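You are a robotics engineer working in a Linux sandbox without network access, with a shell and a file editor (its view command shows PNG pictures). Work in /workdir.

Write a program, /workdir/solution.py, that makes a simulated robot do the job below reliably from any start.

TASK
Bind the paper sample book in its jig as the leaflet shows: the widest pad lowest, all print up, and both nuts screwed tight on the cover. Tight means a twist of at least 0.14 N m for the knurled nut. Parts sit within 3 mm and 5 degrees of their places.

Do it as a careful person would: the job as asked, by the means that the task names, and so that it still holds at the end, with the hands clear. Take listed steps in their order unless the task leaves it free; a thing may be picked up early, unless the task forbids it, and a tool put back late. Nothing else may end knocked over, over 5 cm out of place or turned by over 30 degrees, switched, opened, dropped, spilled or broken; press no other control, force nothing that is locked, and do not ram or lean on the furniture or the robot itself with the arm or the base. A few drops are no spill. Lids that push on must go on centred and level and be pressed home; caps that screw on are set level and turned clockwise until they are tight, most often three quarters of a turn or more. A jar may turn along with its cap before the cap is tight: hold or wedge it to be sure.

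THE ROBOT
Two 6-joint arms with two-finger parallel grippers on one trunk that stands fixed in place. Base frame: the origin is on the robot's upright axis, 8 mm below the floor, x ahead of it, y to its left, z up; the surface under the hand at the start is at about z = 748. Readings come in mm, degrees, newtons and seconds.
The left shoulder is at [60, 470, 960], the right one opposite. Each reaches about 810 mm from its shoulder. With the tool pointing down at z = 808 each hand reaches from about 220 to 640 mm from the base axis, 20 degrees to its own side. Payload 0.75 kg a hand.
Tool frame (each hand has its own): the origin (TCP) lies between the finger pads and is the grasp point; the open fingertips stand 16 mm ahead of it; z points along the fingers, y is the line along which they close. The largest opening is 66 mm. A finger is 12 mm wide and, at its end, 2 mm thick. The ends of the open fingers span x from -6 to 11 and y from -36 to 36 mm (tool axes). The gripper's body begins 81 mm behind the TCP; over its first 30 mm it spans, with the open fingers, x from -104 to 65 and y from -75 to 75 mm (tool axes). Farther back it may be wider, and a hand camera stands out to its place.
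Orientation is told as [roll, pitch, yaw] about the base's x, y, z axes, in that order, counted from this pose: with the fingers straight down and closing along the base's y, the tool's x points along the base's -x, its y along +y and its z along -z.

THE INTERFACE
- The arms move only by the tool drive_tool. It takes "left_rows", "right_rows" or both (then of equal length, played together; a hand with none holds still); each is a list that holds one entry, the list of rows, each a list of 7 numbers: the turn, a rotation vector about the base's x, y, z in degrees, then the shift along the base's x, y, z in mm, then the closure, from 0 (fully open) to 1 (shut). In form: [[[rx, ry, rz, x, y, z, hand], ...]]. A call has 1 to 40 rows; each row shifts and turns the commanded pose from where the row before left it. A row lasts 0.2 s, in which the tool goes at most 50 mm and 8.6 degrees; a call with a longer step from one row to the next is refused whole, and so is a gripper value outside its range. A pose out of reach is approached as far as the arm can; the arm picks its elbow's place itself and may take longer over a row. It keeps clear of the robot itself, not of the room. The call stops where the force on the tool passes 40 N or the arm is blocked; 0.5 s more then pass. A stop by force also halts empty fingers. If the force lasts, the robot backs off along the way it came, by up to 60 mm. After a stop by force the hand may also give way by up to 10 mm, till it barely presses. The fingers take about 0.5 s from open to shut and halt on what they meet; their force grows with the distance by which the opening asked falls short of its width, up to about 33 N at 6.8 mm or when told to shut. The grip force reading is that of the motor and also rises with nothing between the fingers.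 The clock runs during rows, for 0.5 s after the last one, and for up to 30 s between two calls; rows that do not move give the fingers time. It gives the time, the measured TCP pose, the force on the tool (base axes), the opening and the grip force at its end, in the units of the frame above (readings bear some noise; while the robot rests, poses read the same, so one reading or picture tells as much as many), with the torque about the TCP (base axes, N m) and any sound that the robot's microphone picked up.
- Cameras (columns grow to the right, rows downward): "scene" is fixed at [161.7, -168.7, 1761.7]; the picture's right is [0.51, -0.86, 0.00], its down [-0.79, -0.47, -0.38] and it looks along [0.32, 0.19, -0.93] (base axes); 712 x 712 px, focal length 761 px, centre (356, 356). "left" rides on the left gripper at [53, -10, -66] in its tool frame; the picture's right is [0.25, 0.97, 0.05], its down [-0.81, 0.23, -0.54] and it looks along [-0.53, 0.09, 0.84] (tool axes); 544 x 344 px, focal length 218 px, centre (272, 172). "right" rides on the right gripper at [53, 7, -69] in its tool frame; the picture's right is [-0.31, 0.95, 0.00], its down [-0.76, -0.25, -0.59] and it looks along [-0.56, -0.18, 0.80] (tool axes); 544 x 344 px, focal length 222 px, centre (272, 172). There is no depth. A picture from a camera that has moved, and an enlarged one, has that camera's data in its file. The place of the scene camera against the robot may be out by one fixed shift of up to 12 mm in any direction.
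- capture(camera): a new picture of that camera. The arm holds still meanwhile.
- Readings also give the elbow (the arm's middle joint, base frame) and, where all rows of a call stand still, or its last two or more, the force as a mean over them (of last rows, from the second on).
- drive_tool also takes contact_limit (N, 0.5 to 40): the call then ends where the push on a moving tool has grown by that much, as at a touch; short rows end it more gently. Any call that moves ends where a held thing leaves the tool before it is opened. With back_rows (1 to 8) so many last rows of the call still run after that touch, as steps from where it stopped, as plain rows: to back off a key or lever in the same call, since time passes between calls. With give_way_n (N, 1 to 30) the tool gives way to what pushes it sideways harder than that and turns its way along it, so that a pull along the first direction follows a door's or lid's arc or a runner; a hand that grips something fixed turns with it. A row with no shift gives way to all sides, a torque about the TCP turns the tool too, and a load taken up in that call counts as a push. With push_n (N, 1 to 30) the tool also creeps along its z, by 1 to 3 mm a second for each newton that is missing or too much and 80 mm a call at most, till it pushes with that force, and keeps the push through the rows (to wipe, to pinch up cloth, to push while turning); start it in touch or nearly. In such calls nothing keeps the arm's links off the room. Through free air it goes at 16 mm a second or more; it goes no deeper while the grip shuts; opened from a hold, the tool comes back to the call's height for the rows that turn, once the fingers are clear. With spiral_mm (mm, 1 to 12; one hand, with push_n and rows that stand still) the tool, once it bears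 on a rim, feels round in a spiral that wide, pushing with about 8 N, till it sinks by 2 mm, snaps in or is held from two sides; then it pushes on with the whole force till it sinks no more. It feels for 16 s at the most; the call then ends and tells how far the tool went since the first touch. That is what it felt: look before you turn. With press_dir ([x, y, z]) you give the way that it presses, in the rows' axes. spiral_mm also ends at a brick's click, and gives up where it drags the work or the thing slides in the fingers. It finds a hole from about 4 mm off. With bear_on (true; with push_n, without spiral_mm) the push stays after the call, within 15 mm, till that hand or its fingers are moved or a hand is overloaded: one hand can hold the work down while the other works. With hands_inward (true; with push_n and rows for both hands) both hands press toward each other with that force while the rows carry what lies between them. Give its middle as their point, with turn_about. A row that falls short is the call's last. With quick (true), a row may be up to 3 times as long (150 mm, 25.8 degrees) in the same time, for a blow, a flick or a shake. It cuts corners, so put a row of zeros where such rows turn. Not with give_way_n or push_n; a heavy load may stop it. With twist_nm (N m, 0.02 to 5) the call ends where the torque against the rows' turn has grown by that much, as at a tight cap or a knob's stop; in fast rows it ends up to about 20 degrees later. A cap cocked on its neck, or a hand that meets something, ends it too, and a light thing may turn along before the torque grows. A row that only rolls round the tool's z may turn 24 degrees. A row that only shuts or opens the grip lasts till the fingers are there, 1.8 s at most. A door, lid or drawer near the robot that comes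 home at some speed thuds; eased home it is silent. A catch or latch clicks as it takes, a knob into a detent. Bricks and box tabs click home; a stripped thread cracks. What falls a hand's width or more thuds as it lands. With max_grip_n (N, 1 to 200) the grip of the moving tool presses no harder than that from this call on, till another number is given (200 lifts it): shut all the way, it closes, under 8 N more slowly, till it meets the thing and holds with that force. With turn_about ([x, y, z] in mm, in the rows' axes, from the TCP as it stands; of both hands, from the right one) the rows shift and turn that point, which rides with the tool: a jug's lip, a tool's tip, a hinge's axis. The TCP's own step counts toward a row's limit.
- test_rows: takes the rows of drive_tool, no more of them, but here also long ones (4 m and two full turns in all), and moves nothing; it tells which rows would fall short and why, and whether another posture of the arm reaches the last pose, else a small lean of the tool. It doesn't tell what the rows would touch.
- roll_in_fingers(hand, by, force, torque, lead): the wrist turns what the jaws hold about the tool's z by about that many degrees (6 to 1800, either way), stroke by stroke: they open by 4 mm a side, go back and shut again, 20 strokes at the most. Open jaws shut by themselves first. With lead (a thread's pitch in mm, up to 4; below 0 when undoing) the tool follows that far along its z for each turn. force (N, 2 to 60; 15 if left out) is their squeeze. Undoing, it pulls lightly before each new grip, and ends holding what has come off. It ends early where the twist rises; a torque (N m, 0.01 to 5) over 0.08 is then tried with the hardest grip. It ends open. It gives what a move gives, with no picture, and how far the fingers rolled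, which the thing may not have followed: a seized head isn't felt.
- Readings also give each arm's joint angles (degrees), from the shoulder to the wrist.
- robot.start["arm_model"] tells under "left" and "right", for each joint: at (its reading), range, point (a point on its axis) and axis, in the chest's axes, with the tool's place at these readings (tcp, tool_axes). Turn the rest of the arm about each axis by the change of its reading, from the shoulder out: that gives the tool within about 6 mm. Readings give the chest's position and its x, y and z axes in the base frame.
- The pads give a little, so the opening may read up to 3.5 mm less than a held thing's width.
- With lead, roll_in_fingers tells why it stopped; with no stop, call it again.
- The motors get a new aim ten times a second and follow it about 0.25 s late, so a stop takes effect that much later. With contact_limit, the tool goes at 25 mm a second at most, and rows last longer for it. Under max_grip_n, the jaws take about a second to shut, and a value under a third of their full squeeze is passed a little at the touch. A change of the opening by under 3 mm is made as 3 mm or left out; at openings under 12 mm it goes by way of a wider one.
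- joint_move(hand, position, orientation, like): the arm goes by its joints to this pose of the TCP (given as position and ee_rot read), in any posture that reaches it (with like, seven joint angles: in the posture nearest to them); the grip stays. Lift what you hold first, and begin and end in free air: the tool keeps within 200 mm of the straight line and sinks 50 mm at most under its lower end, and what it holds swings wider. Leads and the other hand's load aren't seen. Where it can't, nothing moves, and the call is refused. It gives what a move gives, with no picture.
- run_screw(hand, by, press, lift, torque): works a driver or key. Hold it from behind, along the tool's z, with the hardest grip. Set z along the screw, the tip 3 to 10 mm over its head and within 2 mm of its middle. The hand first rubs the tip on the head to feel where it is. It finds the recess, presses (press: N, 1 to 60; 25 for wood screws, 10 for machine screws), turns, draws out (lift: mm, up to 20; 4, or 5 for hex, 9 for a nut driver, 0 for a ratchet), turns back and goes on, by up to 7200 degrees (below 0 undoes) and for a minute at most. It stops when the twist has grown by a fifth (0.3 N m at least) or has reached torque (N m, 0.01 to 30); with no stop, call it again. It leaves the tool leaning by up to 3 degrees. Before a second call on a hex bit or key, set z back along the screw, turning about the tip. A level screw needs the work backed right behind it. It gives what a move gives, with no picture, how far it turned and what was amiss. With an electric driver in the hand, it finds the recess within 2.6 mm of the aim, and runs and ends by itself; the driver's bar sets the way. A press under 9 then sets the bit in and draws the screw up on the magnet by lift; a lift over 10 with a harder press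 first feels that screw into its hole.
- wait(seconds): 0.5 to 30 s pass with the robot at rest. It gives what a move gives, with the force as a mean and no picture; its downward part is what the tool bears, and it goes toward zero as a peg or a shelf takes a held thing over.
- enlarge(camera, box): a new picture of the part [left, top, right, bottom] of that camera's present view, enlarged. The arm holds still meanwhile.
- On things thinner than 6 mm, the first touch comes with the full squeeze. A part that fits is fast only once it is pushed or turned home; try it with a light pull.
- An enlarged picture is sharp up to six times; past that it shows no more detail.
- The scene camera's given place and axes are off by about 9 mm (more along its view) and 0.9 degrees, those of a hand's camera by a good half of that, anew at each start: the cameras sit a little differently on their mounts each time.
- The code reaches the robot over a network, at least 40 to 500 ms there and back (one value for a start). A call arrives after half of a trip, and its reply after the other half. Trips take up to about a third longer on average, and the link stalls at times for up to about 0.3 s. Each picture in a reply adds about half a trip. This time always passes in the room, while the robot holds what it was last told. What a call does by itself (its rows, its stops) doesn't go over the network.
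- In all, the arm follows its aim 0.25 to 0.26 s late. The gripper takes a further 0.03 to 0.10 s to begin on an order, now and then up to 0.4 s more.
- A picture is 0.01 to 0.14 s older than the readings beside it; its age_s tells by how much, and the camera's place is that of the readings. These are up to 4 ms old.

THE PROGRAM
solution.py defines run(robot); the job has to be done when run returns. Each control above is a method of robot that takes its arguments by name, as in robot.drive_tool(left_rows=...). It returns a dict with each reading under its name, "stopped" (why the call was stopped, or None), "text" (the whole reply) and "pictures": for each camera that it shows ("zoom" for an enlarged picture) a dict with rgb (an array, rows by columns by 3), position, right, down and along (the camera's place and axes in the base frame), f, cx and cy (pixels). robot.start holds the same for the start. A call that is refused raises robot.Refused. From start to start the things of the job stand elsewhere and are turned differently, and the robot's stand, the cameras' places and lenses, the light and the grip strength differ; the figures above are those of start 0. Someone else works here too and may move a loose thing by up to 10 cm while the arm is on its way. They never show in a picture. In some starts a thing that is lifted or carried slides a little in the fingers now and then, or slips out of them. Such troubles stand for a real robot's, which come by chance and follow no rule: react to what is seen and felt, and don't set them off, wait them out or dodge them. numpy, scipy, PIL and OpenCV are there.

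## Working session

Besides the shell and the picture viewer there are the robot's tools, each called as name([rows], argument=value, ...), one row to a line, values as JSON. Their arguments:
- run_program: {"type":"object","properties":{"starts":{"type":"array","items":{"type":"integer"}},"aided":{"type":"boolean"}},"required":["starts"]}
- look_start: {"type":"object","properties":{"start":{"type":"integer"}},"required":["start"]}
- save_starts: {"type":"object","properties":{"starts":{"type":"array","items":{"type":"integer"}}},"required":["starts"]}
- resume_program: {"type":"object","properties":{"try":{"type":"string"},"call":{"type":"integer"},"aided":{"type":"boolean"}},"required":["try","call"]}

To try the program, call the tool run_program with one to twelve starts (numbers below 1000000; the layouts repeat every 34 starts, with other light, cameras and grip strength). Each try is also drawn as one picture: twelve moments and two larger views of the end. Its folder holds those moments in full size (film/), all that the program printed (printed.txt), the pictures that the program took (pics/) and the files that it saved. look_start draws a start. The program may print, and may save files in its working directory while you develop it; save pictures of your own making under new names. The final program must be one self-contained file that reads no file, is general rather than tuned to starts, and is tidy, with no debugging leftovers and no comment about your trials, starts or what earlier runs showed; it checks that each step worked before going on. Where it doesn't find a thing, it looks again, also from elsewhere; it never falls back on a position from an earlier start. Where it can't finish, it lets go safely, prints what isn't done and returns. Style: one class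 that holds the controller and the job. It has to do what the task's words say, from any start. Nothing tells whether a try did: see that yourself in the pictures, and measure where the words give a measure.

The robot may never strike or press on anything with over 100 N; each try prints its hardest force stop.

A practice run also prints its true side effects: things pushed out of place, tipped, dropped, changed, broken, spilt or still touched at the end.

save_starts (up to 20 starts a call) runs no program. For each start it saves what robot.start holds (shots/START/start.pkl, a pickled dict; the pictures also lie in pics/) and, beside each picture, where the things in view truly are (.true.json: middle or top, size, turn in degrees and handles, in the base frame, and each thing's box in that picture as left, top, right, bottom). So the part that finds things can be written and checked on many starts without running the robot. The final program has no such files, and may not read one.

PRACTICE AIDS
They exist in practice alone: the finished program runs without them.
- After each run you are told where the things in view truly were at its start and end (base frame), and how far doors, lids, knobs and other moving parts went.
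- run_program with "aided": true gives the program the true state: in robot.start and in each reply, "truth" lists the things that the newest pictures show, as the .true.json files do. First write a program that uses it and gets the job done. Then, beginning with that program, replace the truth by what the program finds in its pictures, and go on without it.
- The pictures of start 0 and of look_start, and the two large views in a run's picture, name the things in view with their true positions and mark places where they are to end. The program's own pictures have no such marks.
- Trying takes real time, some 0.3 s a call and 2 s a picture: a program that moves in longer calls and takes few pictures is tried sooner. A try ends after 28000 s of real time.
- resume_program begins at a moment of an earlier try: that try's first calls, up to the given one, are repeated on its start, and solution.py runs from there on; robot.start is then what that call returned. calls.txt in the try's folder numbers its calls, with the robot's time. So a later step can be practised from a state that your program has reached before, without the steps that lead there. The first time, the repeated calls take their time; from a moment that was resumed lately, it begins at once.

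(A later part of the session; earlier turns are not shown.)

```bash
cd /workdir; cat src/c_see.py src/d_fit.py
```

```text
    # ---- Pictures ----

    @staticmethod
    def picture_pose(picture):
        axes = np.transpose([picture["right"], picture["down"], picture["along"]])
        return pose(picture["position"], Rotation.from_matrix(axes).as_rotvec(degrees=True))

    def new_view(self, arm, picture):
        view = Record(arm=arm, rgb=np.asarray(picture["rgb"], np.float32), focal=picture["f"],
                      centre=np.array([picture["cx"], picture["cy"]]) - 0.5,
                      joints=self.inverse(arm, self.picture_pose(picture) @ inv(arm.mount)))
        return self.unmasked(view)

    @staticmethod
    def unmasked(view):
        view.free = np.zeros(view.rgb.shape[:2], np.uint8)
        view.free[3:-3, 3:-3] = 1
        return view

    def camera(self, view):
        """The true pose of the camera that took this view."""
        return self.tool(view.arm, view.joints) @ view.arm.mount @ view.arm.mount_error

    def look(self, arm, points=None, margin=12):
        """Takes a picture, enlarged on the points if any are given, and masks the fingers in it."""
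        mount = arm.mount @ arm.mount_error
        if points is None:
            picture = self.robot.capture(camera=arm.name)["pictures"][arm.name]
        else:
            spots = self.pixels(arm.wide, apply(inv(self.tool(arm) @ mount), points))
            size = np.array(arm.wide.free.shape[::-1])
            low = np.clip(spots.min(0) - margin, 0, size - 50)
            high = np.clip(spots.max(0) + margin, low + 50, size)
            box = [int(value) for value in (*low, *high)]
            picture = self.robot.enlarge(camera=arm.name, box=box)["pictures"]["zoom"]
        view = self.new_view(arm, picture)
        arm.joints = view.joints
        for side in (-1, 1):
            self.blank(view, view.free, apply(inv(mount), (FINGER + Y * arm.opening / 2) * [1, side, 1]))
        return view

    def blank(self, view, mask, corners):
        """Clears the mask where the convex body with these corners (camera's frame) shows."""
        steps = np.linspace(0, 1, 12)[:, None, None, None]
        points = (corners[None] * steps + corners[:, None] * (1 - steps)).reshape(-1, 3)
        spots = self.pixels(view, points[points[:, 2] > 4])
        if len(spots) > 2:
            cv2.fillConvexPoly(mask, cv2.convexHull(np.clip(spots, -2e4, 2e4).astype(np.int32)), 0)

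    def viewpoints(self, arm, points, distance):
        """Costs and poses of the tool from which its camera sees the points past the open fingers."""
        target = points.mean(0)
        aims = [turned(Y, angle) @ pose(-arm.mount[:3, 3] * [1, share, 1])
                for angle in (18, 26, 34) for share in (0.3, -0.8)]
        lenses = inv(aims @ arm.mount @ arm.mount_error)
        found = []
        for lean, heading, yaw in product((0, 15, 30), range(0, 360, 45), range(0, 360, 30)):
            if heading and not lean:
                continue
            sight = pose(target, apply(turned(Z, heading), Y * lean)) @ pose(Z * distance, Z * yaw) @ turned(Y, 180)
            spots = self.pixels(arm.wide, np.array([apply(lens, points) for lens in lenses @ inv(sight)]))
            hidden = 1 - np.minimum(self.sample(arm.window, spots) / 15, 1).mean(1)
            tool = sight @ aims[hidden.argmin()]
            cost = self.strain(arm, tool) + 6 * hidden.min()
            if cost < 1.3 and min(self.clearance(apply(tool, BODY))) > 35:
                found.append((cost + (lean / 30) ** 2, tool))
        return found

    def visit(self, arm, points, distance, unlike=()):
        """Brings the camera over the points, by a short way and from another side than these views, if it can."""
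        target = points.mean(0)
        sides = [unit(self.camera(view)[:3, 3] - target) for view in unlike]

        def cost(choice):
            side = unit((choice[1] @ arm.mount)[:3, 3] - target)
            return (choice[0] + norm(self.solve(arm, choice[1]) - arm.joints) / 100
                    + sum(8 * max(0, 0.45 - norm(side - other)) for other in sides))

        choices = self.viewpoints(arm, points, distance)
        return bool(choices) and self.travel(arm, min(choices, key=cost)[1])

    # ---- The map of the table ----

    @staticmethod
    def tint(rgb):
        return np.log(rgb + 6) @ np.array([[1, 0.5, 1 / 3], [-1, 0.5, 1 / 3], [0, -1, 1 / 3]], np.float32)

    def likeness(self, tints, kind):
        middle, spread = TINTS[kind]
        unlike = (tints - middle - self.cast * (kind != "table")) / spread
        return (1 / (1 + (np.square(unlike).sum(-1) / 2.5) ** 3)).astype(np.float32)

    def chart(self, view, slant=1.25):
        """Lays a picture flat on the map, leaving out what the leaflet and the book hide."""
        camera = self.camera(view)
        free = view.free.copy()
        if self.leaflet:
            half, height = self.leaflet.width / 2 + 4, self.leaflet.height
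            profile = ((-2, 0), (height * np.tan(np.radians(LEAFLET_LEAN)) - 10, height), (0.75 * height, 0))
            corners = [(x, y, z) for x in (-half, half) for y, z in profile]
            self.blank(view, free, apply(inv(camera) @ self.leaflet.pose, corners))
        if self.stack == COVER_TOP:
            corners = grid((-82, 82), (-30, 30), (0, POST_TOP + 12)) * self.scale
            self.blank(view, free, apply(inv(camera) @ self.jig, corners))
        ground = np.dstack([self.cells, np.full(MAP_SHAPE, self.table + 9)])
        spots = self.pixels(view, apply(inv(camera), ground))
        rays = ground - camera[:3, 3]
        seen = ((self.sample(free, spots, cv2.INTER_NEAREST) > 0) & (rays @ camera[:3, 2] > 20)
                & (norm(rays[..., :2], axis=2) < -slant * rays[..., 2]))
        tints = self.tint(self.sample(cv2.GaussianBlur(view.rgb, (0, 0), 0.6), spots))
        bare = tints[seen & (np.abs(self.cells - (450, 0)) < (170, 450)).all(2)]
        table = view.arm.table_tint
        if table is None:
            table = view.arm.table_tint = np.median(bare[bare[:, 1] <= np.percentile(bare[:, 1], 60)], 0)
        bare = bare[(np.abs(bare - table) < (0.07, 0.07, 0.6)).all(1)]
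        if len(bare) > 500:
            table = np.median(bare, 0)
        tints -= table
        for _ in range(2):
            weight = (seen * self.likeness(tints, "table"))[..., None]
            shade = cv2.blur(cv2.blur(np.dstack([tints * weight, weight]), (75, 75)), (75, 75))
            tints -= shade[..., :3] / (shade[..., 3:] + 0.05)
        self.map[seen] = tints[seen]
        return seen

    def spot(self, kind, near=None, reach=0.0, count=1):
        """The scores and poses of the places on the map that look most like a thing."""
        likeness = self.likeness(self.map, kind)
        if kind == "brass":
            glare = self.likeness(self.map, "white")
            likeness = (np.maximum(likeness, glare) + 1 - self.likeness(self.map, "table")) / 2
        half = np.array(SIZES.get(kind, PLATE)[:2]) * self.scale / 2
        span = int((norm(half) + 10) / MAP_CELL)
        around = MAP_CELL * np.moveaxis(np.mgrid[-span:span + 1, -span:span + 1], 0, -1)
        yaws = {"wood": range(-108, -71, 3), "brass": (0,)}.get(kind, range(0, 180, 5))
        scores = []
        for yaw in yaws:
            local = np.abs(around @ turned(Z, yaw)[:2, :2])
            outside = norm(local, axis=2) - half[0] if kind == "brass" else (local - half).max(2)
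            inside, rim = outside < -1, (outside > 3) & (outside < 10)
            if kind == "wood":
                inside, rim = inside & (outside > -20), rim | (local < (65, 20)).all(2)
            scores.append(cv2.filter2D(likeness, -1, inside / inside.sum() - rim / rim.sum()))
        score, best = np.max(scores, 0), np.argmax(scores, 0)
        score[np.abs(self.cells[..., 1]) > 520] = -1
        if self.leaflet:
            depth = (self.cells - self.jig[:2, 3]) @ self.jig[:2, 1]
            score[(depth < half[1] - 4 - TABLE_FRONT) | (depth > WALL - 35)] = -1
        if near is not None:
            score[norm(self.cells - near[:2], axis=2) > reach] = -1
        found = []
        for _ in range(count):
            cell = np.unravel_index(score.argmax(), MAP_SHAPE)
            found.append((score[cell], pose((*self.cells[cell], self.table), Z * yaws[best[cell]])))
            score[norm(self.cells - self.cells[cell], axis=2) < half[0] + 8] = -1
        return found

    def survey(self, offset=0.0):
        """Maps the table with both hands' cameras; the first time, also finds the leaflet."""
        views = []
        for arm in sorted(self.arms, key=lambda arm: arm.parked):
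            for x, y, pitch, closure in ((430, 130, 0, 1), (250, 130, 12, 1), (250, 330, 12, 1),
                                         (500, 370, 0, 1), (570, 380, 0, 0)):
                arm.closure = closure
                self.travel(arm, pose((x - offset, -arm.side * (y + offset), self.table + 280), Y * (180 + pitch)))
                views.append(self.look(arm))
        views.sort(key=lambda view: self.camera(view)[0, 3])
        if self.leaflet is None:
            self.find_leaflet(views)
        self.map[:] = UNSEEN
        for slant, view in product((1.4, 0.8), views):
            self.chart(view, slant)

    def find_leaflet(self, views):
        """The leaflet stands where a long, straight, white border begins behind the jig."""
        behind = (np.abs(self.cells - self.jig[:2, 3] - (190, 0)) < (100, 370)).all(2)
        white, tints = np.zeros(MAP_SHAPE, bool), []
        for view in views:
            paper = self.chart(view) & behind & (self.likeness(self.map, "white") > 0.4)
            white |= ndimage.binary_opening(paper, np.ones((2, 4)))
            tints.append(self.map[paper])
        columns = np.flatnonzero(white.any(0))
        border = self.cells[white.argmax(0)[columns], columns]
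        best = np.zeros(len(border), bool)
        for yaw in np.radians(np.arange(-15, 15, 0.5)):
            depth = border @ (np.cos(yaw), np.sin(yaw))
            level = np.abs(np.subtract.outer(depth, depth)) < 4
            best = max([best, *level], key=np.count_nonzero)
        runs = np.split(border[best], np.flatnonzero(np.diff(border[best, 1]) > 170) + 1)
        border = max(runs, key=len)
        if len(border) * MAP_CELL < 200:
            raise RuntimeError("the leaflet was not found")
        line = np.polyfit(border[:, 1], border[:, 0], 1)
        ends = np.array([(np.polyval(line, y), y, self.table) for y in border[[2, -3], 1]])
        width = max(norm(ends[1] - ends[0]) + 4, 395)
        self.leaflet = Record(pose=pose(ends.mean(0), Z * (-90 - np.degrees(np.arctan(line[0])))),
                              width=width, height=0.65 * width)
        self.cast = (np.median(np.vstack(tints), 0) - TINTS["white"][0]) * (1, 1, 0)

    # ---- Fitting edges ----

    @staticmethod
    def pixels(view, points):
        """Where points of the camera's frame lie in its picture."""
        return points[..., :2] / np.maximum(points[..., 2:], 1) * view.focal + view.centre

    @staticmethod
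    def sample(image, pixels, method=cv2.INTER_LINEAR):
        pixels = np.clip(pixels, -9999, 9999).astype(np.float32)
        values = cv2.remap(image, pixels.reshape(len(pixels), -1, 2), None, method)
        return values.reshape(pixels.shape[:-1] + image.shape[2:])

    def match_edges(self, view, place, samples, reach, colour=None):
        """Seeks each sample's edge within reach; gives its point, pixel, normal and success."""
        seen = apply(place, samples)
        spots = self.pixels(view, seen)
        free = self.sample(view.free, spots, cv2.INTER_NEAREST).all(1)
        if free.sum() < 4:
            return np.zeros((0, 8))
        on, ahead, inside, foot = spots[free].transpose(1, 0, 2)
        along = unit(ahead - on)
        normal = along[:, ::-1] * [1, -1]
        normal *= np.sign(((on - inside) * normal).sum(1))[:, None]
        side = np.maximum(((foot - on) * normal).sum(1), 0)[:, None]
        span = max(reach * view.focal / np.median(seen[free, 0, 2]), 2.0)
        step = max(span / 24, 0.5)
        count = int(span / step)
        offsets = np.arange(-count - 4, count + 5) * step

        def profile(start):
            line = start[:, None] + normal[:, None] * offsets[:, None]
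            return sum(self.sample(view.rgb, line + k * along[:, None], cv2.INTER_CUBIC)
                       for k in (-1, 0, 1)) / 3

        def rise(values):
            return (values[:, 5:-3] + values[:, 6:-2] - values[:, 2:-6] - values[:, 3:-5]) / 2

        if colour is None:
            own = sum(self.sample(view.rgb, inside + k * along) for k in (-2, 0, 2))[:, None] / 3
            colour = np.median(own, 0)
            if reach <= 4:
                colour = colour * np.clip(own.sum(2, keepdims=True) / max(colour.sum(), 1), 0.6, 1.8)
        unlike = norm(profile(on) - colour, axis=2)
        lower = (side > 0) * norm(rise(profile(on + side * normal)), axis=2)
        score = (np.sqrt(np.maximum(rise(unlike), 0)) + 0.8 * np.sqrt(lower)) ** 2
        score /= 1 + (unlike[:, :-8] / (15 + 0.2 * norm(colour, axis=-1))) ** 4
        offsets = offsets[4:-4]
        best = 1 + np.argmax((score * np.exp(-0.35 * (offsets / span) ** 2))[:, 1:-1], 1)
        before, peak, after = (score[np.arange(len(on)), best + k] for k in (-1, 0, 1))
        between = np.clip((after - before) / np.maximum(4 * peak - 2 * before - 2 * after, 1e-6), -1, 1)
        found = on + normal * (offsets[best] + step * between)[:, None]
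        good = (peak > np.where(side[:, 0] > 0, 14, 7)) & (self.sample(view.free, found + 2 * normal, cv2.INTER_NEAREST) > 0)
        return np.c_[samples[free, 0], found, normal, good]

    def fit(self, model, guess, doubt, views, reaches, start=None, colour=None):
        """Fits a model's edges to (view, camera pose) pairs; doubt is the guess's uncertainty."""
        place = guess if start is None else start
        prior = np.diag(1 / np.square(doubt, dtype=float))
        for reach in reaches:
            matches = []
            for view, camera in views:
                local = inv(camera) @ place
                matches.append(np.vstack([self.match_edges(view, local, samples, reach, colour)
                                          for samples in model(inv(local)[:3, 3]) if len(samples)]))
            for _ in range(4):
                information, gradient, hits = np.zeros((6, 6)), np.zeros(6), []
                for (view, camera), match in zip(views, matches):
                    local = inv(camera) @ place
                    points, found, normal, good = np.split(match, [3, 5, 7], 1)
                    seen = apply(local, points)
                    density = view.focal / np.maximum(seen[:, 2], 1)
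                    miss = ((found - self.pixels(view, seen)) * normal).sum(1)
                    slope = np.c_[normal, -(normal * seen[:, :2]).sum(1) / seen[:, 2]]
                    slope = density[:, None] * slope @ local[:3, :3]
                    slope = np.c_[slope, np.radians(np.cross(points, slope))]
                    noise = np.maximum(0.4, 0.15 * reach * density)
                    weight = good[:, 0] / (noise ** 2 + miss ** 2)
                    information += slope.T @ (weight[:, None] * slope)
                    gradient += slope.T @ (weight * miss)
                    hits.append(good[:, 0] * (np.abs(miss) < 2.5 * noise))
                gradient -= prior @ to_vector(inv(guess) @ place)
                place = place @ from_vector(np.linalg.solve(information + prior, gradient))
        hits = np.concatenate(hits)
        return Record(pose=place, information=information, hits=hits.sum(),
                      share=hits.sum() / max(len(hits), 1))
```

```bash
cd /workdir; cat src/e_cal.py; cat src/dev.txt; cat build.sh; cat exp/full.py
```

```text
    # ---- Edge models ----

    @staticmethod
    def finger_edges():
        edges = np.vstack([edge((-2.1, 33.2, 14.2), (-17.2, 37.3, -28.8), 4 * X, 20),
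                           edge((0.1, 33, 16.1), (6.7, 33, 16.1), -6 * Z, 10),
                           edge((8.65, 36.15, 14.2), (13.3, 45.15, -7.8), -3 * X, 12)])
        return np.vstack([edges, edges * [1, -1, 1]])

    @staticmethod
    def slab_edges(eye, size, top, rounding):
        """The upper edges of a box as seen from the eye, with the sides that show."""
        edges = []
        for (out, along), sign in product(((X, Y), (Y, X)), (-1, 1)):
            half, length, out = out @ size / 2, along @ size / 2 - 3, out * sign
            side_shows = eye @ out > half
            core = out * (half - rounding) + Z * (top - size[2] + rounding if side_shows else top - rounding)
            grazed = unit(np.cross(along, eye - core))
            limb = core + rounding * grazed * np.sign(grazed @ (out - Z if side_shows else out + Z))
            upper = out * (half - 0.3 * rounding) + Z * (top - 0.3 * rounding) if side_shows else limb
            edges.append(edge(upper - along * length, upper + along * length, -4 * out,
                              int(length / 2.5) + 6, limb - upper))
        return np.vstack(edges)

    @staticmethod
    def circle_edges(middle, radius, inward, count, side=0 * Z, eye=0 * Z):
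        angles = np.linspace(0, 2 * np.pi, count, endpoint=False)[:, None]
        out = np.cos(angles) * X + np.sin(angles) * Y
        points = middle + radius * out
        side_shows = ((eye - points) * out).sum(1, keepdims=True) > 0
        return np.stack([points, points + 0.1 * np.cross(Z, out), points - inward * out,
                         points + side * side_shows], 1)

    def holes(self, kind):
        """The middles of a part's holes in its lower face."""
        if kind == "brass":
            return np.zeros((1, 3))
        return grid((-POST_X, POST_X), (SIZES[kind][1] / 2 - HOLE_INSET,), (0,)) * self.scale

    def outline(self, kind):
        """Points that span a thing."""
        return grid(np.linspace(-0.5, 0.5, 9), (-0.5, 0, 0.5), (0, 1)) * SIZES.get(kind, PLATE) * self.scale

    def model(self, kind, holes=True):
        """The function that gives a thing's edges, in groups of one colour, as seen from a place in its frame."""
        size = np.array(SIZES.get(kind, PLATE)) * self.scale

        def nut(eye):
            bore = NUT_BORE * self.scale
            rim = self.circle_edges(Z * size[2], size[0] / 2 - 0.15, 1.5, 48, -Z * NUT_HEAD * self.scale, eye)
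            mouth = self.circle_edges(0 * Z, bore, 0, 24)
            mouth[:, 2, 2] += 0.35 * size[2]
            through = mouth[:, 0] + (eye - mouth[:, 0]) * size[2] / eye[2]
            return [*np.split(rim, 8), *np.split(self.circle_edges(Z * size[2], bore, -1.5, 24), 4),
                    mouth[norm(through[:, :2], axis=1) < bore - 0.6]]

        def slab(eye):
            rings = [self.circle_edges(hole + Z * size[2], HOLE_RADIUS * self.scale, -2.5, 20) for hole in self.holes(kind)]
            return [np.vstack([self.slab_edges(eye, size, size[2], 0.4)] + rings * holes)]

        return {"wood": lambda eye: [self.slab_edges(eye, size, 0, 1.0)], "brass": nut}.get(kind, slab)

    # ---- Calibration ----

    def find_fingers(self, arm, views):
        """Measures how the camera truly sits on the hand from where the open fingers show."""
        edges = apply(inv(arm.mount), self.finger_edges())
        views = [(self.unmasked(view), np.eye(4)) for view in views]
        found = self.fit(lambda eye: [edges], np.eye(4), (4, 4, 7, 0.2, 0.2, 0.2), views,
                         (12, 8, 4, 3, 2, 1, 0.6), colour=np.percentile(arm.wide.rgb, 12, (0, 1)))
        if found.share < 0.5:
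            raise RuntimeError(f"the {arm.name} camera does not show the fingers")
        arm.mount_error = arm.finger_fit = inv(found.pose)

    def sight_jig(self, view, guess, reaches, share):
        """Measures the jig's plate in a view and, if that much of it fits, calibrates with it."""
        camera = self.camera(view)
        doubt = np.array([1.5, 1.5, 1.5, 0.25, 0.25, 0.3]) * reaches[0]
        found = self.fit(self.model("wood"), guess, doubt, [(view, camera)], reaches)
        if found.share < share or found.hits < 85:
            return False
        spread = 4 * inv(found.information + 1e-4 * np.eye(6)) + np.diag(np.square([0.15] * 3 + [0.05] * 3))
        self.sightings.append(Record(arm=view.arm, joints=view.joints, jig=inv(camera) @ found.pose,
                                     scale=self.scale, weight=np.linalg.cholesky(inv(spread)).T))
        self.jig = found.pose if self.jig is None else self.jig
        self.adjust()
        return True

    def seek_jig(self, arm, again=False):
        """Looks for the jig without trusting the arm's calibration; again means from over it, too, if need be."""
        view = self.look(arm)
        arm.window = cv2.distanceTransform(view.free, cv2.DIST_L2, 3)
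        self.map[:] = UNSEEN
        self.chart(view)
        near, reach = ((470, 0), 260) if self.jig is None else (self.jig[:2, 3], 60)
        guess = self.spot("wood", near, reach)[0][1] @ pose(Z * PLATE[2])
        plate = apply(guess, self.outline("wood"))
        if self.sight_jig(self.look(arm, plate), guess, (12, 9, 6, 4, 2, 1), 0.72):
            return True
        return again and self.visit(arm, plate, 280) and self.seek_jig(arm)

    def calibrate(self, arm):
        """Finds the fingers and the jig, then looks at the jig in postures that differ widely."""
        places = [pose((x, -arm.side * y, self.table + 270), Y * 180)
                  for x, y in ((330, 300), (370, 70), (320, 150), (430, 140), (300, 10))]
        views = [arm.wide]
        for place in places[:2]:
            self.travel(arm, place, 160.0)
            views.append(self.look(arm))
        self.find_fingers(arm, views)
        if not any(self.travel(arm, place, 160.0) and self.seek_jig(arm, True) for place in places[1:]):
            raise RuntimeError("the jig was not found")
        plate = apply(self.jig, self.outline("wood"))
        postures = np.array([self.solve(arm, tool) for distance in (225, 280)
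                             for _, tool in self.viewpoints(arm, plate, distance)])
        used, missing = [arm.joints], 7
        while missing:
            if len(used) > 16:
                raise RuntimeError("the jig could not be measured")
            for _ in range(missing):
                apart = norm((postures[:, None] - used) * [2, 1, 0.7, 1.3, 1.3, 0.6], axis=2).min(1)
                used.append(postures[apart.argmax()])
            tour = used[-missing:]
            while tour:
                nearest = norm(tour - arm.joints, axis=1).argmin()
                self.cross(arm, tour.pop(nearest), 120.0)
                missing -= self.seek_jig(arm)

    def adjust(self):
        """Finds the jig's pose, the things' scale and the arms' errors that explain all sightings."""
        def misfit(values):
            self.jig, self.scale = pose(values[:3], Z * values[3]), values[4] / 100
            errors = [np.full(6, (self.scale - 0.96) / 0.08)]
            for arm, own in zip(self.arms, values[5:].reshape(2, 3, 6)):
                arm.offsets, arm.base = own[0], from_vector(own[1])
                arm.mount_error = arm.finger_fit @ from_vector(own[2])
                errors += list(own / CALIBRATION_DOUBT)
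            for sighting in self.sightings:
                seen = sighting.jig.copy()
                seen[:3, 3] *= self.scale / sighting.scale
                errors.append(sighting.weight @ to_vector(inv(self.jig) @ self.camera(sighting) @ seen))
            return np.array(errors)

        values = np.r_[self.jig[:3, 3], to_vector(self.jig)[5], 100 * self.scale]
        for arm in self.arms:
            values = np.r_[values, arm.offsets, to_vector(arm.base), to_vector(inv(arm.finger_fit) @ arm.mount_error)]
        for tolerance in (1000, 20, 8, 4, 3):
            error = misfit(values)
            weight = 1 / np.hypot(1, norm(error, axis=1, keepdims=True) / tolerance)
            weight[:-len(self.sightings)] = 1
            slope = [(weight * (misfit(values + step) - error)).ravel() / 0.01 for step in 0.01 * np.eye(len(values))]
            values = values - np.linalg.lstsq(np.transpose(slope), (weight * error).ravel(), rcond=None)[0]
        misfit(values)
        self.table = self.jig[2, 3] - PLATE[2] * self.scale



# ======== practice only ========
import pickle, time, traceback
from PIL import Image
np.set_printoptions(precision=2,suppress=True,linewidth=220)
REC=[]; LOG=[None]
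def strip(r): return {**r,'pictures':{c:{k:v for k,v in p.items() if k!='rgb'} for c,p in r['pictures'].items()}}
def log(*a): print(*a,file=LOG[0],flush=True)
class Spy:
    def __init__(s,robot):
        s.r=robot; s.start=robot.start; s.Refused=robot.Refused; s.n=0; s.truth={}; s.last=robot.start; s.note(robot.start)
    def note(s,r):
        for t in r.get('truth') or []:
            s.truth[(t['name'],t['size'][1]) if t['name']!='knurled nut' else (t['name'],round(t['centre'][0]/30),round(t['centre'][1]/30))]=t
    def __getattr__(s,n):
        def f(**k):
            r=getattr(s.r,n)(**k); s.n+=1; s.note(r); REC.append((n,k,strip(r)))
            if 'left_position' in r:
                s.last=r
                x=[l for l in r['text'].split('\n') if l and not l.startswith(('left_','right_','chest','clock','left joints','right joints','stops so far','stopped in'))]
                if x or r['stopped']: log('   !!',s.n,n,r['stopped'],x)
            return r
        return f
def P(b,*a): log('[%d %.0fs]'%(b.robot.n,b.robot.last['clock']),*a)
_fit=BookBinder.fit; NF=[0]
def overlay(b,model,place,views,name,reach,colour=None):
    ims=[]
    for v,c in views:
        im=cv2.resize((v.rgb*np.where(v.free>0,1,.7)[...,None]+np.where(v.free>0,0,40)[...,None]*np.array([1,0,0])).astype(np.uint8),None,fx=2,fy=2,interpolation=cv2.INTER_CUBIC); L=inv(c)@place
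        for S in filter(len,model(inv(L)[:3,3])):
            m=b.match_edges(v,L,S,reach,colour)
            for Q,col in((b.pixels(v,apply(L,S[:,3])),(255,0,255)),(b.pixels(v,apply(L,S[:,0])),(255,0,0)),(m[m[:,7]>0,3:5],(0,255,0))):
                for p in Q:
                    if np.abs(p).max()<3000: cv2.circle(im,(int((p[0]*2+.5)*16),int((p[1]*2+.5)*16)),22,col,-1,cv2.LINE_AA,4)
        ims.append(im)
    Image.fromarray(np.hstack(ims)).save(name,quality=88)
def fit(b,model,guess,doubt,views,reaches,start=None,colour=None):
    r=_fit(b,model,guess,doubt,views,reaches,start,colour); NF[0]+=1
    who=[f.name for f in traceback.extract_stack(limit=5)[:-1] if f.name not in('<genexpr>','g','glance')][-1]
    kind='brass' if getattr(model,'__name__','')=='nut' else None
    if kind and (who!='straddle' or r.share<.65): pickle.dump(dict(kind=kind,who=who,posts=getattr(model,'keywords',None),scale=b.scale,stack=b.stack,guess=guess,doubt=doubt,reaches=reaches,start=start,result=r.pose,truth=b.robot.truth,
        views=[(dict(rgb=v.rgb.astype(np.uint8),free=v.free,focal=v.focal,centre=v.centre),c) for v,c in views]),open('d%04d_%s.pkl'%(b.robot.n,who),'wb'))
    if who not in QUIET or r.share<.65:
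        overlay(b,model,r.pose,views,'f%04d_%d_%s.jpg'%(b.robot.n,NF[0],who),reaches[-1],colour)
        P(b,'  fit',NF[0],who,'share %.2f hits %d'%(r.share,r.hits),'moved',to_vector(inv(guess)@r.pose))
    return r
QUIET={'sight_jig','find_fingers','straddle'}
BookBinder.fit=fit
def savemap(b,name):
    M=inv(np.array([[1,.5,1/3],[-1,.5,1/3],[0,-1,1/3]])); im=np.exp((np.where(b.map>8,-9,b.map)+[-.13,-.22,4.75])@M)-6; im[b.map[...,0]>8]=(255,0,255)
    im=np.ascontiguousarray(np.clip(im,0,255).astype(np.uint8)); im=cv2.resize(im,None,fx=2,fy=2)
    px=lambda Q:(((Q[:,:2]-MAP_ORIGIN)/MAP_CELL*2+.5)[:,::-1]).astype(np.int32)
    if b.leaflet: cv2.polylines(im,[px(apply(b.leaflet.pose,[[-b.leaflet.width/2,0,0],[b.leaflet.width/2,0,0]]))],False,(255,255,255),2)
    for k in SIZES:
        f=b.spot(k,count=4 if k=='brass' else 2); log('   ',k,[(round(float(s),2),T[:2,3].round().tolist()) for s,T in f])
        for s,T in f[:2 if k=='brass' else 1]: cv2.polylines(im,[px(apply(T,np.array([[-1,-1,0],[1,-1,0],[1,1,0],[-1,1,0]])*SIZES[k]*b.scale/2))],True,(255,0,0),1)
    Image.fromarray(im[::-1,::-1]).save(name)
_survey=BookBinder.survey
def survey(b,*a,**k):
    _survey(b,*a,**k); P(b,'survey; leaflet',to_vector(b.leaflet.pose),b.leaflet.width); savemap(b,'map%04d.png'%b.robot.n)
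BookBinder.survey=survey
def report(b):
    P(b,'jig',to_vector(b.jig),'len %.2f table %.1f'%(b.scale*160,b.table))
    for a in b.arms:
        E=[]
        for s in b.sightings:
            if s.arm is a:
                T=s.jig.copy(); T[:3,3]*=b.scale/s.scale; E.append(to_vector(inv(b.jig)@b.camera(s)@T))
        log('   ',a.name,len(E),'off',a.offsets,'base',to_vector(a.base),'mount',to_vector(inv(a.finger_fit)@a.mount_error),'rms',np.sqrt(np.mean(np.square(E),0)) if E else '')
def dump(b):
    pickle.dump({k:v for k,v in b.__dict__.items() if k!='robot'},open('state%04d.pkl'%b.robot.n,'wb'))
def restore(b,f):
    b.__dict__.update(pickle.load(open(f,'rb')))
    for a in b.arms:
        if not hasattr(a,'doubt'): a.doubt=np.diag(COMMAND_DOUBT**2)*4
def run(robot):
    LOG[0]=open('log.txt','w'); REC.append(('start',{},robot.start))
    t=time.process_time()
    if 'RESUME' in globals():
        b=BookBinder.__new__(BookBinder); b.robot=Spy(robot); b.robot.n=RESUME[1]; b.robot.last={'clock':0}
        restore(b,'/workdir/runs/%s/state%04d.pkl'%RESUME)
    else: b=BookBinder(Spy(robot))
    try: main(b)
    except Exception as e: traceback.print_exc(file=LOG[0]); print('EXC',repr(e))
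    pickle.dump(REC,open('rec.pkl','wb'))
    P(b,'end cpu %.0f'%(time.process_time()-t))
def trace(name,before=None,after=None):
    f=getattr(BookBinder,name)
    def g(b,*a,**k):
        if before: before(b,*a,**k)
        r=f(b,*a,**k)
        if after: after(b,r,*a,**k)
        return r
    setattr(BookBinder,name,g)
SEAT=[None]
def gdesc(G): return 'lean %.0f e %.0f flip %d'%(np.degrees(np.arcsin(G[2,0])),apply(G,FINGERTIP)[0],G[0,0]<0)
trace('plan',after=lambda b,r,kind,place,seat:P(b,'PLAN',kind,to_vector(place),r.take.arm.name,gdesc(r.take.grasp),'cost %.2f'%r.cost,'direct' if r.direct else to_vector(r.goal)))
trace('pick',after=lambda b,r,kind,take:P(b,'PICK',kind,r,take.arm.opening,to_vector(take.grasp@take.arm.held.pose) if r else ''))
trace('thread',before=lambda b,arm,seat:SEAT.__setitem__(0,seat),after=lambda b,r,arm,seat:P(b,'ENGAGED',r is not None))
trace('sight_posts',after=lambda b,r,arm,seat:(SEAT.__setitem__(0,r),P(b,'POSTS',to_vector(inv(seat)@r))))
trace('touch_cover',before=lambda b,arm,seat:SEAT.__setitem__(0,None),after=lambda b,r,arm,seat:P(b,'TOUCH %.1f F%.0f'%((r-seat)[2,3],REC[-2][2][arm.name+'_force'][2])))
trace('slide_down',after=lambda b,r,arm,seat:P(b,'SLID %.1f'%b.hole_height(arm,seat)))
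def _sp(b,r,view,tip):
    P(b,'POST',r)
    im=np.clip(view.rgb,0,255).astype(np.uint8).copy()
    for p in b.pixels(view,apply(inv(b.camera(view)),b.circle_edges(tip+(0 if r is None else np.r_[r,0]),1.5*b.scale,0,10)[:,0])): cv2.circle(im,(int(np.clip(p[0],-99,999)*16),int(np.clip(p[1],-99,999)*16)),14,(255,0,0),-1,cv2.LINE_AA,4)
    Image.fromarray(im).save('f%04d_post%s.jpg'%(b.robot.n,'_none'*(r is None)))
trace('spot_post',after=_sp)
trace('let_go',before=lambda b,arm:SEAT.__setitem__(0,None))
def _drv(b,r,arm,*a,**k):
    if SEAT[0] is not None and arm.held:
        H=apply(inv(SEAT[0])@b.tool(arm)@arm.held.pose,b.holes(arm.held.kind))-b.holes(arm.held.kind)-Z*(POST_TOP-b.stack)*b.scale
        P(b,'     holes',H.ravel(),'lag2 %.2f Fz %.1f'%((arm.joints-arm.command)[1],b.robot.last[arm.name+'_force'][2]),'lower' if 'nudge' in [f.name for f in traceback.extract_stack(limit=5)] else 'follow')
trace('drive',after=_drv)

def nuts(b): return [(t['centre'],t['yaw']) for t in b.robot.last.get('truth') or [] if t['name']=='knurled nut']
NUT=[None,[]]
def _drv2(b,r,arm,*a,**k):
    who=[f.name for f in traceback.extract_stack(limit=5)]
    if 'turn_nut' in who and (who[2]=='follow' or who[2]=='spread' and not len(a[0])) and 'line' not in who and 'cross' not in who and 'straddle' not in who:
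        T=NUT[0]; c=apply(T[0],FINGERTIP); e=apply(b.tool(arm),FINGERTIP)-c
        NUT[1].append('[%.1f %.1f %.1f F%.0f T%.2f]'%(*e,arm.force,arm.torque))
trace('drive',after=_drv2)
def _t0(b,arm,nut,hold,*a): NUT[:]=nut@hold,[]
trace('straddle',after=lambda b,r,arm,nut,grasp:(NUT[1].append('seen %s'%(None if r is None else (r-nut)[:3,3].round(1))),r is None or NUT.__setitem__(0,[r@grasp])))
trace('turn_nut',before=_t0,after=lambda b,r,arm,nut,tools,step,*a:P(b,'TURN',arm.name[0],'lean %.0f n %d step %d'%(np.degrees(np.arccos(-tools[0][2,2]*.999999)),len(tools),step),'T',*['%.0f'%(100*t) for t in r],'|',*NUT[1]))
trace('draw_nearer',after=lambda b,r,kind,place:P(b,'DRAWN',kind))
trace('check_seat',after=lambda b,r,arm,kind,post=0.:P(b,'SEAT',kind,None if r is None else to_vector(inv(b.seat(kind,post))@r)))
trace('prepare',after=lambda b,r:(report(b),dump(b)))
trace('add',after=lambda b,r,k:(P(b,'ADDED',k),dump(b)))
trace('fasten',after=lambda b,r,k:(P(b,'FASTENED',k),dump(b)))
trace('withdraw',before=lambda b:(P(b,'WITHDRAW'),dump(b)))
#!/bin/bash
# build.sh [main file]: core.py = final program; solution.py = core + practice hooks + main
cd /workdir; cat src/[a-z]_*.py > core.py
if [ -n "$1" ]; then cat core.py src/dev.txt "$1" > solution.py; else cp core.py solution.py; fi
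python3 -c "import ast;ast.parse(open('solution.py').read())"
def main(b): b.bind()
```

View /workdir/start0/pics/000_scene.png

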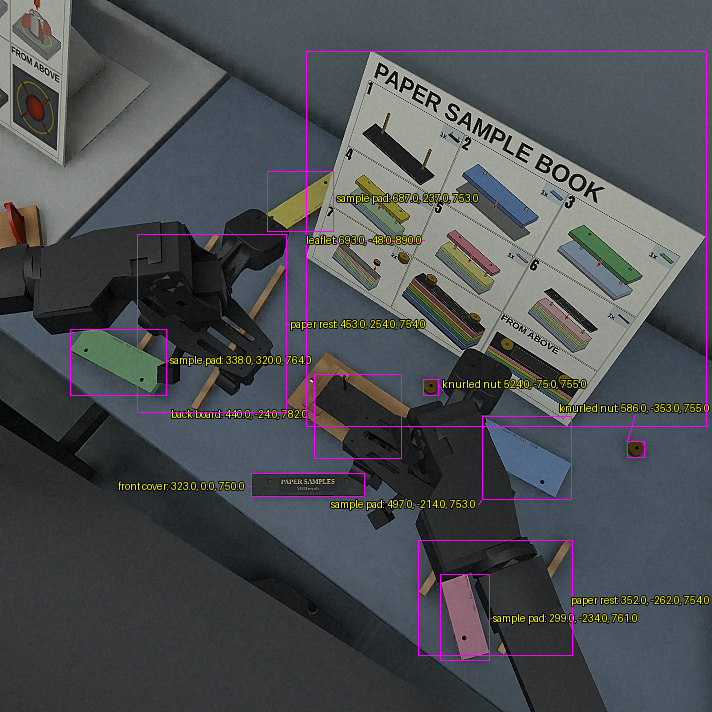

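```bash
cd /workdir; cat exp/lay.py exp/lay3.py exp/plans.py; ls runs | tail -15
```

```text
import sys; sys.path.insert(0,'/workdir')
import core; from core import *; from truth import *
np.set_printoptions(precision=1,suppress=True,linewidth=200)
def lay(s):
    T=truth(s)+(truth(s+34))
    if not T: return None,None
    b=BookBinder(Record(start=start(s))); bb=[t for t in T if t['name']=='back board'][0]; b.scale=bb['size'][0]/160; b.jig=pose((*bb['centre'][:2],bb['foot_top_z'][0]),Z*bb['yaw']); b.table=b.jig[2,3]-8*b.scale
    L=[t for t in T if t['name']=='leaflet']
    b.leaflet=Record(pose=pose((*L[0]['centre'][:2],b.table),Z*L[0]['yaw'])@pose(-Y*L[0]['size'][1]/2),width=L[0]['size'][0],height=L[0]['size'][2]) if L else Record(pose=b.jig@pose((0,152,-8)),width=430,height=275)
    loc=(b.cells-b.jig[:2,3])@b.jig[:2,:2]; b.map[(loc[...,1]>-190)&(loc[...,1]<150)|(np.abs(loc[...,0])>280)&(loc[...,1]>0)]=0; b.map[(np.abs(loc)<(115,50)).all(2)]=1
    P=[]
    for t in T:
        k={'front cover':'dark','knurled nut':'brass'}.get(t['name']) or (min(list(SIZES)[:4],key=lambda k:abs(SIZES[k][1]*b.scale-t['size'][1])) if t['name']=='sample pad' else None)
        if k and not any(norm(p[:2,3]-t['centre'][:2])<8 for _,p in P): P.append((k,pose(t['centre']-Z*t['size'][2]/2,Z*t['yaw'])))
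    return b,P
def gd(G): return 'l%.0f e%.0f'%(np.degrees(np.arcsin(G[2,0])),apply(G,FINGERTIP)[0])
if __name__=='__main__':
  for s in range(34):
    b,P=lay(s)
    if not b: continue
    o=[]
    for k,st in (('blue',4),('green',14),('dark',44)):
        b.stack=st; O=b.options(k,b.seat(k),True); m=min(O,key=lambda o:o.cost); o.append('%s %.1f %s n%d el%.0f'%(m.arm.name[0],m.cost,gd(m.grasp),sum(x.cost<3 for x in O),b.solve(m.arm,m.place@m.grasp)[2]))
    b.stack=48
    for p in (-55,55):
        try: a,h=b.longest_stroke(b.seat('brass',p)); o.append('%s%d/%.0f'%(a.name[0],len(h)*5,np.degrees(np.arccos(-h[0][2,2]*.99999))))
        except RuntimeError: o.append('X')
    print(s,to_vector(b.jig)[[0,1,5]],'%.0f'%min(norm((b.jig[:3,3]-a.shoulder)[:2]) for a in b.arms),' | '.join(o))
from lay import *
import time
for s in range(34):
    b,P=lay(s)
    if not b: continue
    o=[]
    for k,p in P:
        l=(inv(b.jig)@p)[:2,3]
        if abs(l[0])<(140 if k=='brass' else 200) and abs(l[1])<130:
            b.stack={'blue':4,'green':14,'yellow':24,'pink':34,'dark':44,'brass':48}[k]; O=b.options(k,p); m=min(O,key=lambda o:o.cost)
            if m.cost>1.2: o.append('%s %s %s %.1f %s'%(k,l.round(),m.arm.name[0],m.cost,gd(m.grasp)))
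    if o: print(s,' | '.join(o))
from lay import *
import time
for s in [int(a) for a in sys.argv[1:]] or range(34):
    b,P=lay(s)
    if not b: continue
    out=[]; t=time.time()
    for k,place in P:
        b.stack=4+10*list(SIZES).index(k) if k!='brass' else 48
        try: p=b.plan(k,place,b.seat(k,-55*(k=='brass'))); out+=['%s %s %.1f%s'%(k[:2],p.take.arm.name[0],p.cost,'' if p.direct else '*')]*int(p.cost>3)
        except ZeroDivisionError as e: out.append(k+' FAIL %s starts %d'%(to_vector(place)[[0,1,5]],sum(o.cost<np.inf for o in b.options(k,place))))
    print(s,'%.0fs'%(time.time()-t),' | '.join(sorted(out)))
037_start9
038_start14
039_start14
040_start15
040_start18
040_start19
040_start20
040_start21
040_start22
040_start23
040_start24
040_start25
040_start32
040_start37
040_start42
```

```bash
cd /workdir; python3 summ.py 040 | cut -c1-420; PYTHONPATH=$PYTHONPATH:exp python3 exp/lay.py
```

```text
15 | bl l15 MISS@91 | bl l15 e16 s24 | gr l15 np e18 s18 | ye l20 !!254 MISS@257 | ye l15 np e16 s17 | pi l-35 DRAWN@342 | pi r25* | pi l10 np e18 s17 | da l15 np e18 s3 | br r22* | br l12 e32 t9/0 pk31 OK | br r28 e27 t26/0 pk28 OK [1278 2094s] e
18 | bl r5 np e46 s31 | gr r20 np e30 s28 | ye l35 np e15 s8 | pi r15 np e20 s21 | da l30 np e26 s6 | br l22 e25 t26/0 pk26 OK | br r12 e24 t10/0 pk26 OK [1249 2297s] e
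19 | bl r5* MISS@91 | bl r20 MISS@112 | bl r20 MISS@131 | bl r10* | bl r25 np e15 s22 | gr l5 np e17 s16 | ye l15 np e17 s13 | pi r-30 e16 s5 | da l15 np e29 s4 | br r38 e29 t18/0 pk22 OK | br r22 e24 t24/0 pk25 OK [1306 2067s] e
20 | bl r10 np e16 s19 | gr l30 e23 !!193 !!222 s613 !!805 NOSEAT@812 SURVEY@833 SURVEY@854 [855 659s] end
21 | bl r30 e29 s24 | gr l20 e20 s77 | ye l5 e17 s58 | pi l10 np e29 s9 | da l15 e16 s11 | br l12 e39 t8/0 pk27 OK | br r32 e28 t8/0 pk31 OK [1064 1967s] e
22 | bl r20* MISS@92 | bl r20* | bl r25 e17 s16 | gr l15 e31 s19 | ye l15 e16 s12 | pi l0 np e15 s11 | da l15 e15 s9 | br l22 !!507 np e66LOST NOSEAT@521 | br l12 !!549 np e14LOST NOSEAT@563 SURVEY@645 SURVEY@730 [794 1233s] en
23 | bl r25 np e14 s29 | gr l15 np e15 s14 | ye l-10 np e17 s10 | pi r30 MISS@276 | pi r30 np e17 s7 | da l25 e16 s5 | br l20 e31 t12/0 pk21 OK | br r20 e18 NOSEAT@793 SURVEY@876 SURVEY@955 [1019 1819s] e
24 | bl r15 np e19 s19 | gr l30 e16 s20 | ye l25* | ye r15 np e17 s13 | pi r-10 e16 s24 | da l-5* | da r15 np e15 s4 | br r28 e27 t25/0 pk23 OK | br r18 e28 t8/0 pk23 OK [1190 2370s] e
25 | bl r20 np e18 s23 | gr l30 e16 s12 | ye r20 np e19 s21 | pi r20 np e15 s23 | da l25 np e18 s19 | br r25 MISS@434 | br r25 MISS@455 | br r22 MISS@479 | br r22 MISS@502 | br r25 MISS@523 | br r25 MISS@544 | br r25 MISS@565 | br r25 MISS@588 [595 930s] end
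32 | bl r15 e15 s18 | gr l15 e14 s18 | ye l10 np e17 s13 | pi r20 np e16 s9 | da l20 np e27 s3 | br r25 e29 t20/0 pk22 OK | br r12 e26 t9/0 pk24 OK [1090 1792s] e
37 | bl r25 np e15 s25 | gr l5 e18 s43 | ye l10 e18 s12 | pi r30 np e15 s6 | da l10 e15 s61 | br l5 e28 t14/0 pk21 OK | br r22 e29 t14/0 pk22 OK [1183 2377s] e
42 | bl r15 np e11 s23 | gr l15 np e14 s26 | ye l10 np e16 s11 | pi l15 np e17 s5 | da l15 np e18 s28 | br l25 MISS@413 | br l25 MISS@434 | br l25 MISS@456 | br l25 MISS@477 | br l28 MISS@498 | br l25 MISS@521 | br l25 MISS@541 | br l25 MISS@562 [568 815s] end
0 [440. -24. -96.] 586 r 0.2 l10 e-9 n369 el56 | r 0.1 l10 e9 n396 el62 | r 0.1 l20 e0 n381 el68 | l140/15 | r340/0
1 [458. -42. -92.] 584 r 0.2 l10 e-9 n325 el56 | r 0.2 l15 e0 n353 el64 | r 0.1 l20 e0 n339 el66 | l115/20 | r340/0
2 [438. -33. -95.] 578 r 0.1 l10 e-9 n354 el60 | r 0.1 l15 e-9 n394 el65 | r 0.1 l15 e0 n386 el65 | l135/15 | r345/0
3 [418.  93. -88.] 520 l 0.1 l5 e0 n396 el79 | l 0.0 l5 e0 n443 el78 | l 0.0 l10 e0 n456 el80 | l340/0 | l340/0
4 [409. -25. -88.] 566 r 0.1 l10 e-9 n467 el65 | r 0.1 l10 e0 n495 el67 | r 0.0 l15 e0 n484 el69 | l340/0 | r345/0
5 [482.  94. -92.] 565 l 0.1 l10 e9 n301 el63 | l 0.1 l10 e9 n316 el62 | l 0.1 l15 e0 n303 el65 | l345/0 | l130/20
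6 [443.   0. -97.] 606 r 0.3 l20 e-18 n345 el58 | r 0.2 l15 e18 n386 el63 | r 0.1 l20 e0 n373 el60 | l170/5 | r340/0
7 [462.  41. -91.] 588 l 0.2 l20 e18 n307 el62 | l 0.2 l10 e-9 n344 el58 | l 0.1 l20 e0 n329 el63 | l340/0 | r115/20
9 [455.  34. -87.] 588 l 0.2 l20 e18 n316 el64 | l 0.2 l10 e-9 n356 el60 | l 0.1 l20 e0 n343 el65 | l340/0 | r125/20
10 [408.  75. -87.] 526 l 0.1 l5 e0 n440 el77 | l 0.0 l5 e0 n472 el76 | l 0.0 l10 e0 n472 el79 | l340/0 | l340/0
11 [413.  14. -93.] 577 l 0.1 l15 e9 n418 el65 | l 0.1 l15 e9 n468 el64 | l 0.1 l15 e0 n465 el64 | l340/0 | r340/0
12 [510.  10. -92.] 644 l 0.7 l35 e-36 n148 el63 | l 0.5 l30 e-18 n173 el54 | l 0.4 l35 e-9 n155 el52 | l125/25 | r110/25
13 [474. -12. -93.] 617 r 0.5 l20 e-18 n264 el49 | r 0.3 l20 e18 n293 el61 | r 0.2 l25 e9 n281 el61 | l130/20 | r160/10
14 [473.  84. -84.] 565 l 0.1 l10 e9 n289 el65 | l 0.1 l10 e9 n307 el64 | l 0.0 l15 e0 n302 el69 | l340/0 | l125/20
15 [489.  77. -89.] 582 l 0.1 l15 e9 n254 el62 | l 0.1 l15 e9 n277 el60 | l 0.1 l20 e0 n260 el64 | l340/0 | l105/25
16 [491.  -1. -85.] 637 l 0.6 l25 e-36 n197 el65 | l 0.4 l30 e-18 n235 el64 | l 0.3 l30 e-9 n222 el58 | l140/20 | r120/20
17 [470. -31. -84.] 601 r 0.4 l20 e-18 n281 el54 | r 0.3 l15 e18 n323 el58 | r 0.2 l25 e9 n311 el61 | l130/20 | r335/0
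18 [463. -39. -95.] 590 r 0.2 l10 e-9 n290 el53 | r 0.1 l15 e-9 n320 el59 | r 0.1 l20 e0 n305 el65 | l120/25 | r340/0
19 [494.  32. -88.] 617 l 0.5 l20 e18 n201 el48 | l 0.3 l20 e-18 n231 el60 | l 0.2 l25 e-9 n216 el58 | l150/10 | r100/25
20 [452. -49. -97.] 575 r 0.1 l10 e-9 n330 el61 | r 0.1 l10 e0 n354 el63 | r 0.1 l15 e0 n335 el66 | l115/25 | r345/0
21 [416.  77. -88.] 530 l 0.1 l5 e0 n412 el75 | l 0.0 l5 e0 n458 el75 | l 0.0 l10 e0 n458 el77 | l345/0 | l190/5
22 [454.  59. -94.] 569 l 0.1 l10 e9 n355 el62 | l 0.1 l10 e0 n382 el63 | l 0.1 l15 e0 n361 el65 | l340/0 | l135/25
23 [468.  37. -87.] 595 l 0.2 l20 e18 n294 el60 | l 0.2 l15 e-9 n316 el62 | l 0.1 l20 e0 n298 el62 | l345/0 | r120/25
24 [472. -44. -94.] 593 r 0.3 l20 e-18 n284 el61 | r 0.2 l20 e9 n307 el69 | r 0.1 l20 e0 n289 el63 | l110/25 | r340/0
25 [466. -23. -92.] 604 r 0.3 l20 e-18 n303 el56 | r 0.2 l15 e18 n321 el61 | r 0.1 l20 e9 n311 el61 | l125/20 | r335/0
26 [451. -10. -92.] 604 r 0.3 l20 e-18 n342 el57 | r 0.2 l15 e18 n370 el62 | r 0.1 l20 e9 n363 el62 | l150/10 | r340/0
27 [428. -84. -95.] 533 r 0.1 l5 e0 n389 el74 | r 0.1 l5 e0 n416 el74 | r 0.0 l10 e0 n413 el76 | r175/5 | r340/0
28 [469.  15. -89.] 612 l 0.4 l20 e18 n278 el52 | l 0.3 l15 e-18 n315 el57 | l 0.2 l25 e-9 n301 el62 | l165/5 | r125/15
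29 [492.  -7. -93.] 633 r 0.6 l25 e36 n198 el65 | r 0.4 l30 e18 n237 el64 | r 0.2 l30 e9 n218 el58 | l115/20 | r140/20
30 [542. -24. -96.] 657 r 0.7 l30 e27 n76 el56 | r 0.5 l30 e27 n85 el55 | r 0.5 l35 e18 n78 el54 | l85/35 | r115/25
31 [431. -88. -93.] 533 r 0.1 l10 e-9 n380 el77 | r 0.0 l5 e0 n416 el74 | r 0.0 l10 e0 n412 el76 | r165/5 | r340/0
32 [449. -20. -92.] 595 r 0.2 l15 e-9 n320 el58 | r 0.2 l15 e-9 n370 el57 | r 0.1 l20 e0 n357 el62 | l145/15 | r340/0
33 [507.  -1. -84.] 648 l 0.5 l30 e-27 n169 el62 | l 0.4 l25 e-18 n190 el53 | l 0.3 l35 e-9 n165 el58 | l125/25 | r115/25
```

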